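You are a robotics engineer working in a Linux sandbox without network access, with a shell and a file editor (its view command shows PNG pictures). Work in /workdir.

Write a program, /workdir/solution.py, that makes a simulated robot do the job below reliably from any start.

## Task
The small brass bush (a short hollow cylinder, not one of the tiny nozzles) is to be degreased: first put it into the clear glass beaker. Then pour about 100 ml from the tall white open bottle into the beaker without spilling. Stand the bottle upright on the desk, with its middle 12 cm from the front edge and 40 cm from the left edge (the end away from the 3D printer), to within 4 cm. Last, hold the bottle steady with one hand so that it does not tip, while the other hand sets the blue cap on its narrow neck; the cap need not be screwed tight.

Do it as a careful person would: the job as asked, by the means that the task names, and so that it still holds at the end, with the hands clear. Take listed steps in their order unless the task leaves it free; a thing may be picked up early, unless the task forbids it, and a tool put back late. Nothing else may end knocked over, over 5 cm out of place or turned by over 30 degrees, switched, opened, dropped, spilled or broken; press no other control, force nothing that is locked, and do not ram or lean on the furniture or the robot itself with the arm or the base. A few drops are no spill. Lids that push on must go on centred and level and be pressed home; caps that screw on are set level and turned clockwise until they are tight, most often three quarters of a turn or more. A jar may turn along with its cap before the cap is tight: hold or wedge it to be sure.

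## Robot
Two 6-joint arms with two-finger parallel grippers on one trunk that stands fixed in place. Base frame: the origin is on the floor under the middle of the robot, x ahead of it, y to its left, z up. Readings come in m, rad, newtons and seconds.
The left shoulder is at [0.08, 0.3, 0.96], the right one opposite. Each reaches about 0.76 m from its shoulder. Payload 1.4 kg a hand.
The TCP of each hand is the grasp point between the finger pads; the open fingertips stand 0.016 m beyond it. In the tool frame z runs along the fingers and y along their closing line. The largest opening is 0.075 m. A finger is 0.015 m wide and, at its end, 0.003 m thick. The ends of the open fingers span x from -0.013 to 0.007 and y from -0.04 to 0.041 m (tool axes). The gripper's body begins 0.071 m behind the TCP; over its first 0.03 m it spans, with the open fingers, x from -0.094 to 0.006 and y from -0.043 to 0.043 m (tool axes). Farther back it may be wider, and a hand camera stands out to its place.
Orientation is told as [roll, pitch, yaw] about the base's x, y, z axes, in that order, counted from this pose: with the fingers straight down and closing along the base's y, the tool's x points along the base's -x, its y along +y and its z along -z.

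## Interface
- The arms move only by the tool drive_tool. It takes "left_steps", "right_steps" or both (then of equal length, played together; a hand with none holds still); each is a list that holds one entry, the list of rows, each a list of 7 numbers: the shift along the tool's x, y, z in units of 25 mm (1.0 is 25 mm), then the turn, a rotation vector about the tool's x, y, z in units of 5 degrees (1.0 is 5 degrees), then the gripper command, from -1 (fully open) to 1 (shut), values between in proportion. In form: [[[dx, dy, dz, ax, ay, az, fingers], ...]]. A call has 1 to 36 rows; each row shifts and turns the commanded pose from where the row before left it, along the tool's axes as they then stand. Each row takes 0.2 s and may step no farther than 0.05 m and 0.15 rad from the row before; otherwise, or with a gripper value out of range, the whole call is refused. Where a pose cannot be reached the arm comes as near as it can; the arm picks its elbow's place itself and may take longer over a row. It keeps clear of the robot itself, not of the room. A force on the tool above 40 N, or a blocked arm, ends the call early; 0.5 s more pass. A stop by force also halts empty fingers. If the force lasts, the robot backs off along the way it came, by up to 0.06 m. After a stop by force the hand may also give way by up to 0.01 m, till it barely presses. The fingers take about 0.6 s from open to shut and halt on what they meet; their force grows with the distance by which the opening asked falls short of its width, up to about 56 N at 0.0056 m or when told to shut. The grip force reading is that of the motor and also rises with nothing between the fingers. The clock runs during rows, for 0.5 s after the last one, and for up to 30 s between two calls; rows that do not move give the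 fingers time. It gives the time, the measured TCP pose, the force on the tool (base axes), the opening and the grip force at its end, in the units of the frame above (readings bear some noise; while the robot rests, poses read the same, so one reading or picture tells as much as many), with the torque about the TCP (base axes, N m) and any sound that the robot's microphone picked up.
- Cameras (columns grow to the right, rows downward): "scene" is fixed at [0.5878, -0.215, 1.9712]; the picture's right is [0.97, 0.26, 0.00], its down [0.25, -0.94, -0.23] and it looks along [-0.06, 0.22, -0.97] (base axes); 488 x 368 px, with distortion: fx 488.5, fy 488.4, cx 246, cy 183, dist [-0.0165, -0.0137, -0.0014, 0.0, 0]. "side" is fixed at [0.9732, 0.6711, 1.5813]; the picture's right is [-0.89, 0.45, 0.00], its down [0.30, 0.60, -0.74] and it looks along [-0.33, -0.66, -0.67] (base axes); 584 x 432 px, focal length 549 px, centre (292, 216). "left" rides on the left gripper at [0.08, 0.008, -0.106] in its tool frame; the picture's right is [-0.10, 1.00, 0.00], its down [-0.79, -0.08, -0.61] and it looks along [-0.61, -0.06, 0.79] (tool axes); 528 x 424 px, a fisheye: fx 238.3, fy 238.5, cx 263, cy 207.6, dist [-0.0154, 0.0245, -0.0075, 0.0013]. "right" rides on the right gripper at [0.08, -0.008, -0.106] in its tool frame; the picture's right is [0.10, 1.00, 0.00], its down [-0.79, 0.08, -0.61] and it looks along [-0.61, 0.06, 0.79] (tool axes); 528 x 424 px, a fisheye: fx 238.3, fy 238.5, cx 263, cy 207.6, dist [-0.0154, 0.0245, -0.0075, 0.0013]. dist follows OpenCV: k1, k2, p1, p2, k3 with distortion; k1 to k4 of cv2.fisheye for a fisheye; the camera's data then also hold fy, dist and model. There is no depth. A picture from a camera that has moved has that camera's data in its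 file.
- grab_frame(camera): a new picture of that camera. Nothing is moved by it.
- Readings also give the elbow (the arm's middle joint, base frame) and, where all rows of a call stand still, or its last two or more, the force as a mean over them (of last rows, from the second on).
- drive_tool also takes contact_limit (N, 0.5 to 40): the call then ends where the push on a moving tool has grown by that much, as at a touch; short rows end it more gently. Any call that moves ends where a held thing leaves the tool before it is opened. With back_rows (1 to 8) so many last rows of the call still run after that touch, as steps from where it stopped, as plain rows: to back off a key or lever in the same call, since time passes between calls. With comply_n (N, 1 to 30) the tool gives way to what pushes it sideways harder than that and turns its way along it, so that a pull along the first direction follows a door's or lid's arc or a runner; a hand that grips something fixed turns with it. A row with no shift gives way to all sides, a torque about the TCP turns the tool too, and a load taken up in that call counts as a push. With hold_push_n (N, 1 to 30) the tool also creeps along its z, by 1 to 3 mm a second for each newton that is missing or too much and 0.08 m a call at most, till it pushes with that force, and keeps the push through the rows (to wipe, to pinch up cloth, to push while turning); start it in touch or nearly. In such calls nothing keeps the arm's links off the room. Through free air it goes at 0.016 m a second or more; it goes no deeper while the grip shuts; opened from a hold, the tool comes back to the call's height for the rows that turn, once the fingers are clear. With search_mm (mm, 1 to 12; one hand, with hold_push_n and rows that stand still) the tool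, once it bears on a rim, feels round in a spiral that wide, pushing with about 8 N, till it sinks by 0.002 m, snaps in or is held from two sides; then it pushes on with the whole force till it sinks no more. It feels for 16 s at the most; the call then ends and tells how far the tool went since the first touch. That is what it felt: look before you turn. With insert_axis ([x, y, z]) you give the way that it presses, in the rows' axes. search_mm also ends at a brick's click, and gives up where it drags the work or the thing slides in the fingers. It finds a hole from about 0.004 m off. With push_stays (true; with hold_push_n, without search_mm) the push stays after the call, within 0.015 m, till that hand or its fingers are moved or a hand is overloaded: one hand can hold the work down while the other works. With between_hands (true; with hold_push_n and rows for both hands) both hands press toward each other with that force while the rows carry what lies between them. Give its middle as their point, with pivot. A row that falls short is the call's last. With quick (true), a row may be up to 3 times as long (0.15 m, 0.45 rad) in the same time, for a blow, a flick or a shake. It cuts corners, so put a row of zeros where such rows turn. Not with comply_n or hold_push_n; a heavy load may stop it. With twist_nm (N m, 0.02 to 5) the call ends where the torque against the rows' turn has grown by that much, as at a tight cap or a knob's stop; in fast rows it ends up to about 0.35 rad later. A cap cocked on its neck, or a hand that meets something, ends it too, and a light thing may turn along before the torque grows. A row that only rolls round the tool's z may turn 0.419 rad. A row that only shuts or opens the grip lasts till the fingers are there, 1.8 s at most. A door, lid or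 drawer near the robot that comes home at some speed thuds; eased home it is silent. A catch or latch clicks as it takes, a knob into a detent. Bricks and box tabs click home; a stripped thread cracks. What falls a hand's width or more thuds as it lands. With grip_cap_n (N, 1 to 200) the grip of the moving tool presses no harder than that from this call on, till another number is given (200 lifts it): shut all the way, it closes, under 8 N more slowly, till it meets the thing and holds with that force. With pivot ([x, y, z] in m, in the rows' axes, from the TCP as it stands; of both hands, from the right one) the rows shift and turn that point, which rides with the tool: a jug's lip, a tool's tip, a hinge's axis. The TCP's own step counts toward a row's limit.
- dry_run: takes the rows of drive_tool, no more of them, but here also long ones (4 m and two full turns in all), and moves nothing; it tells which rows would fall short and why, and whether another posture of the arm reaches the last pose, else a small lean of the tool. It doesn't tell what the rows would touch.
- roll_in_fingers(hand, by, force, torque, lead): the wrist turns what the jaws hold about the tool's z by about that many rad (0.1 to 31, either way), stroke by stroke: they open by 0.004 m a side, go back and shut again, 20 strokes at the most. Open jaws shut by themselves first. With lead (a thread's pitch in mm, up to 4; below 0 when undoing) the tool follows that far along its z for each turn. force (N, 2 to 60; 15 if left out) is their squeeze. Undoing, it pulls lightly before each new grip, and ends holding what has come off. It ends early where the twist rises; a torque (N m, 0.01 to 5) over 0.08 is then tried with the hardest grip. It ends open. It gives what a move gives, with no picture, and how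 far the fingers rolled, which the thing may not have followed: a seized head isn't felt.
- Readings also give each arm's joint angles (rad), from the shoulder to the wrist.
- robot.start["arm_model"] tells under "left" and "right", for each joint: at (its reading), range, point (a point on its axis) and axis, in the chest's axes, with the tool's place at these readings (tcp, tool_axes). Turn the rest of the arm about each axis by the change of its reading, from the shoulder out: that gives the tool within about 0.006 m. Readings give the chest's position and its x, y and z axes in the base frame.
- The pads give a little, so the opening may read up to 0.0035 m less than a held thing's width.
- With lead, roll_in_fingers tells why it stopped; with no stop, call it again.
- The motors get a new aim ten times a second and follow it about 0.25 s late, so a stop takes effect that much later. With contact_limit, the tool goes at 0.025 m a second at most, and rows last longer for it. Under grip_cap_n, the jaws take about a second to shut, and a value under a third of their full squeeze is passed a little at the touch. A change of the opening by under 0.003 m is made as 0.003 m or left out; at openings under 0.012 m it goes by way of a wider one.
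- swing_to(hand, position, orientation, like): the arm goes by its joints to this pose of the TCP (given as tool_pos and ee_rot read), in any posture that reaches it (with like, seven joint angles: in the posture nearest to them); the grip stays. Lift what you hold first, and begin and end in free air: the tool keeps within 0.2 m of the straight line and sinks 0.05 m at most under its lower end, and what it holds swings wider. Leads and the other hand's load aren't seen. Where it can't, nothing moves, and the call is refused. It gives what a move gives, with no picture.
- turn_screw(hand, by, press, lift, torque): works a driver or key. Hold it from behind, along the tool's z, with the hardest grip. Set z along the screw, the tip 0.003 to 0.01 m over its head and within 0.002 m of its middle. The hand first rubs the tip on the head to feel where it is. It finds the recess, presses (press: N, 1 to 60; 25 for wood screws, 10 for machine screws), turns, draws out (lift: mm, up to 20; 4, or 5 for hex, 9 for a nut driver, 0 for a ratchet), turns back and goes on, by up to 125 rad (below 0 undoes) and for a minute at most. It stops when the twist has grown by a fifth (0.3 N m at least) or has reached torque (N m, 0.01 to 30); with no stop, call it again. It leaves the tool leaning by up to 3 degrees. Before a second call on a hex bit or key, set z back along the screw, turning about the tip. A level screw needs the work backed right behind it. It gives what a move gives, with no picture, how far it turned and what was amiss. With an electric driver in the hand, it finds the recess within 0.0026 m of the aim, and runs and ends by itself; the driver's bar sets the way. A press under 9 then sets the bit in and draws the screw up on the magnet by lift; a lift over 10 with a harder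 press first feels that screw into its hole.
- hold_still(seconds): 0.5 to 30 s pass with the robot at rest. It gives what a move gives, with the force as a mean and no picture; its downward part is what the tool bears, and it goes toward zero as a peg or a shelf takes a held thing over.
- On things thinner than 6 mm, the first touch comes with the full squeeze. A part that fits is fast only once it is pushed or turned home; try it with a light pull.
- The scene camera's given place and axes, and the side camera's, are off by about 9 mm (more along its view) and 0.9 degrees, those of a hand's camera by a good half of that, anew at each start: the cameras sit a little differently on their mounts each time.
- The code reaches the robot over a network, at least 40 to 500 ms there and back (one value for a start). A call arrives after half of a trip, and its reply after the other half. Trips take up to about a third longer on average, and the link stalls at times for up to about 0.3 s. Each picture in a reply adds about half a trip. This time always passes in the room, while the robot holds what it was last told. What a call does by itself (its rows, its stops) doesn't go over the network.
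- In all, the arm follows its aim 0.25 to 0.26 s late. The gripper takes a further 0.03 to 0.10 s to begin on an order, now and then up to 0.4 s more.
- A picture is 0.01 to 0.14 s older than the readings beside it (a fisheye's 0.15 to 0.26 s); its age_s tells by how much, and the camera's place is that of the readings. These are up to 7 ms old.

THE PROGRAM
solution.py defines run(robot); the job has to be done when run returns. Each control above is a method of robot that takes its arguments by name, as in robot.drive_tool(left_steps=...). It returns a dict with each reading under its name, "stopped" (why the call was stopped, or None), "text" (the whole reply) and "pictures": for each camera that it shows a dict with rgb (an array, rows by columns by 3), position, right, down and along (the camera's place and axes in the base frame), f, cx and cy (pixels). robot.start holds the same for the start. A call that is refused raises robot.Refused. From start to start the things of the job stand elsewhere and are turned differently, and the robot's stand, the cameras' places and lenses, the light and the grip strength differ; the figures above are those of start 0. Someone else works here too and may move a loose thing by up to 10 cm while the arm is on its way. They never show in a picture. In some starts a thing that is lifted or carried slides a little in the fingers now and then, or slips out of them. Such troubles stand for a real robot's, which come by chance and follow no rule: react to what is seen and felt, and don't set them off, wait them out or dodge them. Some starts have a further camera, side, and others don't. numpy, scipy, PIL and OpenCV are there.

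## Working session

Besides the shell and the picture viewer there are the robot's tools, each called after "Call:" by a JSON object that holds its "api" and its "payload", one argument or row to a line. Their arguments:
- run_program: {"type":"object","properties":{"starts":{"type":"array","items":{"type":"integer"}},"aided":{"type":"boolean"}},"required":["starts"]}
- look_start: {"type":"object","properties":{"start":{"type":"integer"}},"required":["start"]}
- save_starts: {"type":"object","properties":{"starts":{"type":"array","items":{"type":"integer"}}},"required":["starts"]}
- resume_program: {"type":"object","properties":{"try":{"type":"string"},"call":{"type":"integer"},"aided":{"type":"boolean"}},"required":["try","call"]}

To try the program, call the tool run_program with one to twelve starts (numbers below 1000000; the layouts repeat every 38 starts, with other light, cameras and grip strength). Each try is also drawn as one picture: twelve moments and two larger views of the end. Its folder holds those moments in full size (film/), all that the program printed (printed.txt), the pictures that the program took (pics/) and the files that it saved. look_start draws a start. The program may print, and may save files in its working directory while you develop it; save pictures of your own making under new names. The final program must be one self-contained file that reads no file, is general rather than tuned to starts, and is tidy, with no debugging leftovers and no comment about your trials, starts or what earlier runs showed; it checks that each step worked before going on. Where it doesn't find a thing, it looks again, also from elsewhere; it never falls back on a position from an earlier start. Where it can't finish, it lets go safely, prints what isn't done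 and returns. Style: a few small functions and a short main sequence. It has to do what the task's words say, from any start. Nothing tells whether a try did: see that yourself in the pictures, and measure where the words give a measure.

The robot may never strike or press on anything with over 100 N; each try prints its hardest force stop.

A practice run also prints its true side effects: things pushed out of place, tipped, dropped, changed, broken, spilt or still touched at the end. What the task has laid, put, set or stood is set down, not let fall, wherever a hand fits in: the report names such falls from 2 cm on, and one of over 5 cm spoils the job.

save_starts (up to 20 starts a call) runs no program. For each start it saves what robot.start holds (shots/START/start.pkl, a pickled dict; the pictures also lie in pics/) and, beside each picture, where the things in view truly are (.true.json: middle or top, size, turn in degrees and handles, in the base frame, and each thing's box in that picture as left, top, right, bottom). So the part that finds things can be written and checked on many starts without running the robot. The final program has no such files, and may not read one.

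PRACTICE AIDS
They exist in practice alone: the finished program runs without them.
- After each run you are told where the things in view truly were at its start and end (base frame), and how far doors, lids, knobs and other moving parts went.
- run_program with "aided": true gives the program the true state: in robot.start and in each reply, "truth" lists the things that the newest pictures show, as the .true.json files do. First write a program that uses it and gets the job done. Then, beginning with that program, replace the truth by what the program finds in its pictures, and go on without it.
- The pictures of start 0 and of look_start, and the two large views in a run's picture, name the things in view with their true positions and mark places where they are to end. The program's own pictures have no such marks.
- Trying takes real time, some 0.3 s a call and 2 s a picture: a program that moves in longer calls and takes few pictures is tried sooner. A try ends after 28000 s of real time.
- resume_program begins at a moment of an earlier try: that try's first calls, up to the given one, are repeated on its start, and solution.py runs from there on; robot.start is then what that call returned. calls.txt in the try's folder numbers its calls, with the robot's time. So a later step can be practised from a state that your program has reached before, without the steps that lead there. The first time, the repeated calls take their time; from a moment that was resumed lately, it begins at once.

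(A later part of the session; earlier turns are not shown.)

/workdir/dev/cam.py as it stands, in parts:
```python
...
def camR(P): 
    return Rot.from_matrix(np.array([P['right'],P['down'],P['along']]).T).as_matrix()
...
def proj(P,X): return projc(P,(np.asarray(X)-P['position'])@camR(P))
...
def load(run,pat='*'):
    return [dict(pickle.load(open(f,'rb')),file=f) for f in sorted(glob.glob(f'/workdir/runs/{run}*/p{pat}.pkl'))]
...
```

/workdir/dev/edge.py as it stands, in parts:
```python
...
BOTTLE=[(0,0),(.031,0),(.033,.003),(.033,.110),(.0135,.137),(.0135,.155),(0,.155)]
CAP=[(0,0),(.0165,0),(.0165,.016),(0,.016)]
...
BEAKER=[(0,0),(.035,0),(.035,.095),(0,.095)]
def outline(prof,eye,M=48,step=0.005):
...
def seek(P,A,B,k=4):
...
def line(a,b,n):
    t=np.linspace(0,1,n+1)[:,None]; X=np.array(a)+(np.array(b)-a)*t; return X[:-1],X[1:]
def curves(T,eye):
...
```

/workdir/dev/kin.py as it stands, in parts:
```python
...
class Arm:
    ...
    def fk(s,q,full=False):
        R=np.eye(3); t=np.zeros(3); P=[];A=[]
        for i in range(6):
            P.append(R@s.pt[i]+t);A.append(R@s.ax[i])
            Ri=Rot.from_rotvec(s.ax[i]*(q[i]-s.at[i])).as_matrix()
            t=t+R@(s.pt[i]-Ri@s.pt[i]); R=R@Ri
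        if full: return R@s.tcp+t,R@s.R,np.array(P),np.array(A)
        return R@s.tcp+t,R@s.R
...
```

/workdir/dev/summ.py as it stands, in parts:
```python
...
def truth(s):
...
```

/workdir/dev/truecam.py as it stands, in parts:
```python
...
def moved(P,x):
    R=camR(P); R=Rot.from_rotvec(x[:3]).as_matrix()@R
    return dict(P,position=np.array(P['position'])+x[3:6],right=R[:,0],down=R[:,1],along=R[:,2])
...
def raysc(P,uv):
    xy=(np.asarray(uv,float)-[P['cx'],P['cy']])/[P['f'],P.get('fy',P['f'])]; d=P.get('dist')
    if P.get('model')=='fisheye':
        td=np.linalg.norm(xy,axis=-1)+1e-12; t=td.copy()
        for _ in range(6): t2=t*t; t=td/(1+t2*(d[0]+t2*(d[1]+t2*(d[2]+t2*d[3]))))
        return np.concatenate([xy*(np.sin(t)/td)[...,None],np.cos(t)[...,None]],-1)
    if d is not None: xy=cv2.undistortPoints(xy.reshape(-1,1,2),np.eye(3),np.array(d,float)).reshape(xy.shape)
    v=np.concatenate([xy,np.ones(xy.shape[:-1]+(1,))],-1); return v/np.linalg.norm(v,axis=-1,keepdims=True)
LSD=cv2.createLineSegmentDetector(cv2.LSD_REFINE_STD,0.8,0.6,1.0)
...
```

```bash
cd /workdir/dev; cat > model.py <<'E'
from edge import *
from kin import Arm
import sys,os; from summ import truth
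os.chdir('/workdir'); np.set_printoptions(formatter={'float':lambda x:'%5.1f'%x},linewidth=200)
def campose(A,d,x):
    h=d['cam']; q=np.array(d['r'][h+'_joint angles'])[[0,1,3,4,5,6]]; P=d['pic']
    p0,R0_,pts,ax=A.fk(q,True); dq=x[:6].copy()
    if len(x)>12:
        com=[(pts[1]+pts[2])/2,(pts[2]+pts[3])/2,pts[4],p0-0.1*R0_[:,2]-0.04*R0_[:,0]]; m=[1.5,1.0,0.8,0.9]; first=[1,2,3,5]
        for j in range(1,6):
            tau=sum(np.cross(c-pts[j],[0,0,-9.8*mm])@ax[j] for c,mm,f in zip(com,m,first) if f>=j)
            dq[j]+=x[11+j]*tau
    p1,R1=A.fk(q+dq); Rt=R1@R0_.T
    Rc=Rt@camR(P)@Rot.from_rotvec(x[6:9]).as_matrix(); pc=p1+Rt@(P['position']-p0)+R1@x[9:12]
    return dict(P,position=pc,right=Rc[:,0],down=Rc[:,1],along=Rc[:,2]),p1-p0
def segs(P):
    g=(255*np.sqrt(cv2.cvtColor(P['rgb'],cv2.COLOR_RGB2GRAY)/255.)).astype(np.uint8)
    S=LSD.detect(g)[0].reshape(-1,2,2); L=np.linalg.norm(S[:,0]-S[:,1],axis=1); m=S.mean(1)-[P['cx'],P['cy']]
    ok=(L>12)&(np.linalg.norm(S-[P['cx'],P['cy']],axis=2).max(1)<250)&~((m[:,1]>-30)&(np.abs(m[:,0])<95+0.7*np.clip(m[:,1],0,100)))
    r=raysc(P,S[ok]); n=np.cross(r[:,0],r[:,1]); return n/np.linalg.norm(n,axis=1)[:,None],0.004+0.35/L[ok]
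if __name__=='__main__':
  for s in (2,3,5):
    T=truth(s); out=pickle.load(open(f'v/true{s}.pkl','rb')); st=pickle.load(open(f'shots/{s}/start.pkl','rb'))
    for h in('left','right'):
      A=Arm(st['arm_model'][h]); O=[o for o in out if o[0]['cam']==h]; SG=[segs(o[0]['pic']) for o in O]
      good=[o for o in O if o[0]['tag'] in('s',0,1,12)]
      sig=np.r_[[0.05]*6,[0.01]*3,[0.005]*3]
      def r0(x): return np.concatenate([np.r_[(campose(A,o[0],x)[0]['position']-moved(o[0]['pic'],o[1])['position'])/0.001,Rot.from_matrix(camR(campose(A,o[0],x)[0])@camR(moved(o[0]['pic'],o[1])).T).as_rotvec()/0.004] for o in good]+[x/sig])
      x=least_squares(r0,np.zeros(12),x_scale=0.01).x
      for flex in (0,1):
        if flex: x=np.r_[x,np.zeros(5)]; sig=np.r_[sig,[0.01]*5]
        for k in ((6,3,2) if not flex else (3,2)):
          obs=[]
          for o in O:
            Q=campose(A,o[0],x)[0]; obs.append(seek(Q,*curves(T,Q['position']),k))
          def r1(x):
            r=[]
            for o,(m,n,X,w),(sn,ss) in zip(O,obs,SG):
                Q=campose(A,o[0],x)[0]; r.append(((proj(Q,X)-m)*n).sum(1)*np.sqrt(w)/0.5); r.append(np.abs(sn@camR(Q).T).min(1)/ss)
            return np.concatenate(r+[x/sig])
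          oo=least_squares(r1,x,x_scale=0.01,loss='cauchy',max_nfev=8); x=oo.x
        print(s,h,'off',np.degrees(x[:6]),'mount',np.degrees(x[6:9]),x[9:12]*1000,'flex',np.degrees(x[12:])*10,'cost %.0f'%oo.cost)
        print('   med px',np.array([np.median(np.abs(((proj(campose(A,o[0],x)[0],X)-m)*n).sum(1)))*10 for o,(m,n,X,w) in zip(O,obs)]))
      print('   tip',np.array([campose(A,O[i][0],x)[1]*1000 for i in (0,3,6)]).ravel())
      pickle.dump(x,open(f'v/model{s}{h}.pkl','wb'))
E
time python3 model.py
```

```text
2 left off [ -0.2   1.8  -3.2   3.2   0.5  24.9] mount [ -0.2 -17.2  21.6] [-11.4  57.2   2.2] flex [] cost 3252
   med px [ 11.1   3.4   4.4   5.5   4.5   7.8   2.7   3.0  10.3   5.8   2.7  10.1   6.4   4.1]
2 left off [ -0.1   0.5  -0.6   2.8   0.6  24.1] mount [ -0.0 -16.5  21.0] [-10.4  53.9   5.9] flex [  0.6  -3.7   7.0   3.9 -101.6] cost 3203
   med px [ 10.4   2.8   4.7   4.5   5.4  12.6   2.8   3.0   9.7   6.5   2.0   7.8   3.9   2.8]
   tip [  4.2 -15.5   5.3  -4.7 -13.6   4.6  -3.4 -14.4  -0.4]
2 right off [ -1.1   3.8  -6.5   6.1  -2.1   4.2] mount [ -1.1   1.0  -0.4] [  2.0 -10.0   7.7] flex [] cost 2571
   med px [  4.8   4.7   2.6   2.5   4.8   2.9  15.8   2.6   9.8   5.0   5.1   4.9   5.0   2.5]
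2 right off [ -1.1   2.8  -6.3   5.9  -1.9  15.9] mount [ -1.1   8.2  -9.6] [ -5.4 -33.3  10.2] flex [  0.2   0.9   2.5  27.2  -0.0] cost 2546
   med px [  3.5   2.6   2.5   2.4   7.2   2.8  14.7   4.6   2.5   8.1   4.0   4.4   4.9   2.6]
   tip [  4.2  10.7   8.9  -5.6   6.1   0.5   0.6   4.7 -10.4]
3 left off [ -0.6   2.7  -3.9   5.5  -1.4  21.6] mount [ -0.5 -14.2  17.9] [ -9.6  47.4   8.6] flex [] cost 2966
   med px [  9.6   3.9   5.9   3.6   5.1   2.9   4.1   3.7   3.4   5.0   5.3   3.5   4.1   5.2]
3 left off [ -0.5   1.6  -4.3   5.5  -1.2  31.8] mount [ -0.5 -20.6  25.9] [-22.2  66.8  15.8] flex [  0.1   0.7   6.6  19.0 -173.1] cost 2926
   med px [ 11.1   2.8   5.0   2.4   5.1   0.4   1.8   3.3   4.5   4.7   3.4   2.7   2.5   5.4]
   tip [  1.1 -23.5   8.9 -11.8 -16.8   2.5  -9.2 -18.3  -8.0]
3 right off [  0.8   1.2  -5.1  -1.0   0.2 -33.6] mount [ -0.7 -20.4  25.7] [  9.9  84.7  -3.7] flex [] cost 2722
   med px [  6.5   4.4   3.3   6.9   3.5   8.1   2.9   3.4   7.0   8.8   3.4   4.7   5.5   2.7]
3 right off [  0.9  -0.8  -3.9  -1.7   0.2 -56.2] mount [  0.1 -34.0  43.6] [-32.8 127.9  -0.9] flex [  0.9  -0.1   0.2 -21.5 158.1] cost 2601
   med px [  7.0   2.9   2.6   6.9   2.7   7.6  15.6   1.0   2.2   3.2   2.4   4.7   6.7   2.6]
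   tip [ 47.6 -31.4  16.2  35.5 -15.6  38.6  21.8 -21.3  52.7]
5 left off [  0.4   0.2  -0.6  -0.1   1.6  22.3] mount [ -0.6 -12.5  17.1] [-10.1  44.5  -0.8] flex [] cost 3204
   med px [  6.8   4.4   3.0   5.1   5.6   4.4   3.6   4.8   2.7   5.0   5.7   7.4   4.9   2.7]
5 left off [  0.5  -0.3   0.9  -0.7   1.5  12.4] mount [ -0.5  -6.4   9.3] [ -2.2  25.2   1.6] flex [  0.1  -2.1   6.9   1.9  62.8] cost 3134
   med px [  4.5   2.6   2.6   5.2   4.8   7.1   2.6   5.1   2.6   4.8   2.0   5.3   5.2   2.6]
   tip [  4.7  -7.6   1.5  -1.2  -9.0   4.6  -2.4 -10.0   5.9]
5 right off [  0.1   2.9  -4.7   3.8   0.7  -1.1] mount [ -0.8  -0.3  -0.5] [ -0.7   3.2   3.6] flex [] cost 2628
   med px [  4.7   4.8   4.7   2.3   2.1   2.7   8.1   8.4   2.4   2.5   6.6   5.5   2.9   5.4]
5 right off [  0.1   2.1  -5.1   3.8   0.6  -1.0] mount [ -0.6  -0.4  -0.6] [ -1.9   3.6   7.0] flex [  0.2   1.4   0.9   2.9 -94.9] cost 2619
   med px [  4.3   4.8   4.6   2.3   5.0   3.7   8.6   4.3   2.1   1.7   7.9   5.2   2.6   5.5]
   tip [  4.4  -2.1   5.4   0.0  -2.2   0.8   2.3  -0.9  -8.4]
real	0m42.805s
user	0m57.764s
sys	0m0.754s
```

```bash
cd /workdir
cd dev; cat > t.py <<'E'
from model import *
import matplotlib
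E
python3 -c "import matplotlib" 2>&1; cat > t.py <<'E'
from model import *
PT=[];CO=[]
sift=cv2.SIFT_create(contrastThreshold=0.015)
for s in (2,3,5):
    T=truth(s); st=pickle.load(open(f'shots/{s}/start.pkl','rb')); V=[]
    for d in load(f'006_start{s}'):
        if d['cam']=='scene' or (s==3 and d['cam']=='right'): continue
        Q=campose(Arm(st['arm_model'][d['cam']]),d,pickle.load(open(f'v/model{s}{d["cam"]}.pkl','rb')))[0]
        g=cv2.resize(gam(Q['rgb'],0.6),None,fx=2,fy=2); k,de=sift.detectAndCompute(g,None); uv=np.array([a.pt for a in k])/2-0.25
        V.append((Q,raysc(Q,uv)@camR(Q).T,de,Q['rgb'][uv[:,1].astype(int),uv[:,0].astype(int)]))
    for i,a in enumerate(V):
        for b in V[:i]:
            t=b[0]['position']-a[0]['position']
            if not 0.08<np.linalg.norm(t)<0.4: continue
            for m,n in cv2.BFMatcher().knnMatch(a[2],b[2],k=2):
                if m.distance>0.65*n.distance: continue
                u,v=a[1][m.queryIdx],b[1][m.trainIdx]
                if u@v>0.985: continue
                l=np.linalg.lstsq(np.c_[u,-v],t,rcond=None)[0]
                if l.min()>0.1 and np.linalg.norm(l[0]*u-l[1]*v-t)<0.003: PT.append(a[0]['position']+l[0]*u-np.r_[T['black desk top']['top'][:2],0]); CO.append(a[3][m.queryIdx])
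PT=np.array(PT); print(len(PT))
im=np.full((800,1700,3),90,np.uint8)
for k in np.arange(-0.8,0.81,0.1):
    cv2.line(im,(0,int(400-k*500)),(1700,int(400-k*500)),(130,130,130) if abs(k)>.01 else (255,255,255)); 
    for o in (400,1300): cv2.line(im,(int(o+k*500),0),(int(o+k*500),800),(130,130,130) if abs(k)>.01 else (255,255,255))
for p,c in zip(PT,CO):
    if p[2]>0.78:
        col=tuple(int(x) for x in cv2.applyColorMap(np.uint8([[np.clip((p[2]-0.75)*400,0,255)]]),cv2.COLORMAP_JET)[0,0])
        cv2.circle(im,(int(400+p[0]*500),int(400-p[1]*500)),2,col,-1)
    if abs(p[1]-0.1)<0.4: cv2.circle(im,(int(1300+p[0]*500),int(400-(p[2]-1)*500)),2,tuple(int(x) for x in c[::-1]),-1)
cv2.imwrite('v/a.png',im)
E
python3 t.py
```

```text
Traceback (most recent call last):
  File "<string>", line 1, in <module>
    import matplotlib
ModuleNotFoundError: No module named 'matplotlib'
3867
```

View /workdir/v/a.png

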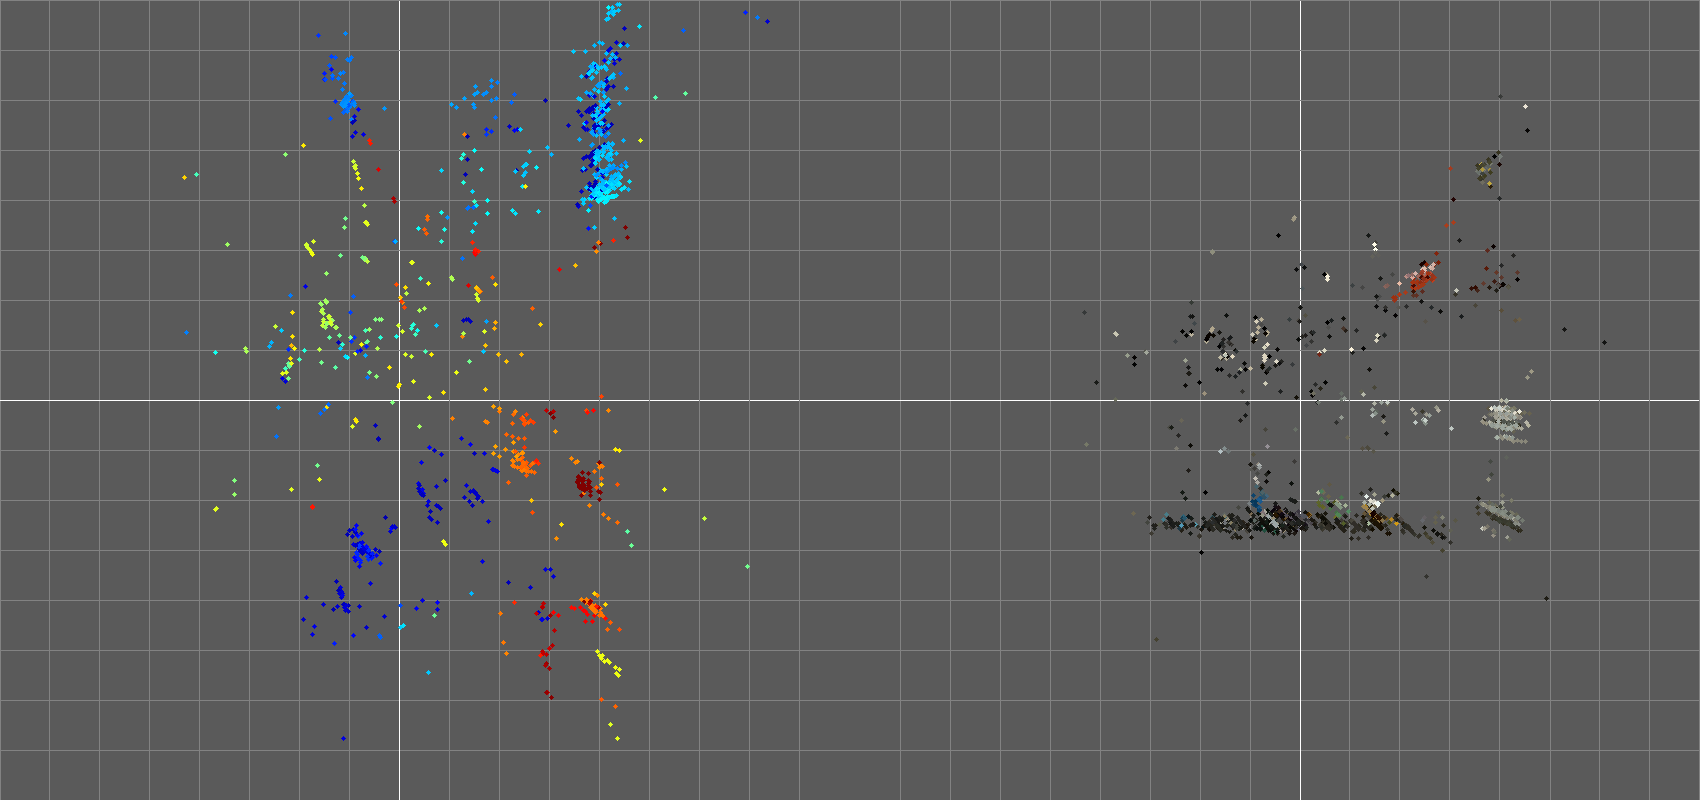

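```bash
cd /workdir && ls dev runs && wc -l dev/*.py && cat dev/lib.py
```

```text
dev:
b.sh
cam.py
crop.py
e1.py
e2.py
e3.py
edge.py
kin.py
lib.py
model.py
mont.py
summ.py
t.py
truecam.py
view.py

runs:
003_start0
004_start0
005_start0
006_start2
006_start3
006_start5
   23 dev/cam.py
   16 dev/crop.py
   13 dev/e1.py
   32 dev/e2.py
   11 dev/e3.py
   63 dev/edge.py
   42 dev/kin.py
   86 dev/lib.py
   45 dev/model.py
   15 dev/mont.py
   16 dev/summ.py
   31 dev/t.py
   81 dev/truecam.py
   12 dev/view.py
  486 total
import numpy as np, json, pickle, cv2
from scipy.spatial.transform import Rotation as Rot
np.set_printoptions(precision=4,suppress=True,linewidth=200)
R0=np.diag([-1.,1,-1]); D=np.radians; UP=np.array([0,0,1.])
def rv(v): return Rot.from_rotvec(v).as_matrix()
def lg(R): return Rot.from_matrix(R).as_rotvec()
def ori(yaw,tilt,roll=0):
    return rv([0,0,yaw])@rv([0,-tilt,0])@R0@rv([0,0,roll])
class Arm:
    def __init__(s,W,name):
        s.W=W; s.name=name; m=W.r['arm_model'][name] if 'arm_model' in W.r else pickle.load(open('/workdir/shots/0/start.pkl','rb'))['arm_model'][name]
        chest=np.array(W.r['chest position'])
        k=[0,1,3,4,5,6]
        s.at=np.array(m['at'])[k]; s.rng=np.array(m['range'])[k]; s.pt=np.array(m['point'])[k]+chest
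        s.ax=np.array(m['axis'])[k]; s.ax/=np.linalg.norm(s.ax,axis=1)[:,None]
        s.tcp=np.array(m['tcp'])+chest; s.R0=Rot.from_matrix(np.array(m['tool_axes']).T).as_matrix()
        s.g=-1. if s.width>0.072 else 1.
    @property
    def p(s): return np.array(s.W.r[s.name+'_tool_pos'])
    @property
    def R(s): return Rot.from_euler('xyz',s.W.r[s.name+'_ee_rot']).as_matrix()@R0
    @property
    def q(s): return np.array(s.W.r[s.name+'_joint angles'])[[0,1,3,4,5,6]]
    @property
    def width(s): return s.W.r[s.name+'_grip_width']
    @property
    def F(s): return np.array(s.W.r[s.name+'_ft_force'])
    def fk(s,q,full=False):
        R=np.eye(3); t=np.zeros(3); P=[];A=[]
        for i in range(6):
            P.append(R@s.pt[i]+t);A.append(R@s.ax[i])
            Ri=rv(s.ax[i]*(q[i]-s.at[i]))
            t=t+R@(s.pt[i]-Ri@s.pt[i]); R=R@Ri
        if full: return R@s.tcp+t,R@s.R0,np.array(P),np.array(A)
        return R@s.tcp+t,R@s.R0
    def ik(s,p,R,q=None,it=60):
        q=s.q if q is None else np.array(q,float)
        for _ in range(it):
            pp,RR,P,A=s.fk(q,True)
            e=np.r_[p-pp,0.2*lg(R@RR.T)]
            if np.linalg.norm(e)<1e-4: break
            J=np.r_[np.cross(A,pp-P).T,0.2*A.T]
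            dq=J.T@np.linalg.solve(J@J.T+1e-4*np.eye(6),e)
            q=np.clip(q+dq*min(1,0.5/np.abs(dq).max()),s.rng[:,0],s.rng[:,1])
        return q,np.linalg.norm(e)
    def az(s,p): return np.arctan2(p[1]-s.pt[0][1],p[0]-s.pt[0][0])
    def play(s,poses,**kw):
        p,R=s.p,s.R; rows=[]
        for p1,R1 in poses:
            rows.append([*(R.T@(p1-p)/0.025),*(lg(R.T@R1)/D(5)),s.g]); p,R=p1,R1
        rows=[[float(x) for x in r] for r in rows]
        for i in range(0,len(rows),36):
            r=s.W.r=s.W.robot.drive_tool(**{s.name+'_steps':[rows[i:i+36]]},**kw)
            if r['stopped']: print('STOP',s.name,r['stopped']); return r['stopped']
    def line(s,p,R=None,v=0.03,w=0.1,**kw):
        R=s.R if R is None else R; p=np.array(p,float)
        d=lg(s.R.T@R); n=int(max(np.linalg.norm(p-s.p)/v,np.linalg.norm(d)/w))+1
        return s.play([(s.p+(p-s.p)*t,s.R@rv(d*t)) for t in np.arange(1,n+1)/n],**kw)
    def goto(s,p,R,v=0.035,w=0.11,**kw):
        q1,e=s.ik(np.array(p),R); q0=s.q
        if e>1e-3: print('IK err',e,q1)
        n=1
        while True:
            P=[(s.p,s.R)]+[s.fk(q0+(q1-q0)*t) for t in np.arange(1,n+1)/n]
            if all(np.linalg.norm(a[0]-b[0])<v and np.linalg.norm(lg(a[1].T@b[1]))<w for a,b in zip(P,P[1:])): break
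            n+=1
        return s.play(P[1:],**kw)
    def settle(s,p,R,tol=0.001,n=4):
        for i in range(n):
            if np.linalg.norm(p-s.p)<tol and np.linalg.norm(lg(R.T@s.R))<0.01: break
            s.line(p,R)
    def grip(s,g,**kw):
        s.g=g; s.W.r=s.W.robot.drive_tool(**{s.name+'_steps':[[[0,0,0,0,0,0,g]]]},**kw)
    def say(s,t=''):
        r=s.W.r; print(t,s.name,r['time'],s.p,r[s.name+'_ee_rot'],'F',s.F,'M',r[s.name+'_moment'],'w',s.width,r[s.name+'_grip_force'],s.q)
class World:
    def __init__(s,robot):
        s.robot=robot; s.r=robot.start; s.L=Arm(s,'left'); s.R=Arm(s,'right'); s.T={}; s.note(s.r); s.n=0
    def note(s,r):
        for t in r.get('truth',[]): s.T[t['name']]=t
    def pos(s,n): return np.array(s.T[n].get('centre',s.T[n].get('top')))
    def pic(s,c,tag=None):
        r=s.robot.grab_frame(camera=c); s.note(r); P=r['pictures'][c]
        s.n+=1
        pickle.dump(dict(pic=P,r={k:v for k,v in s.r.items() if k not in('pictures','text')},truth=r.get('truth'),cam=c,tag=tag),open(f'p{s.n:03d}_{c}_{tag}.pkl','wb'))
        return P
```

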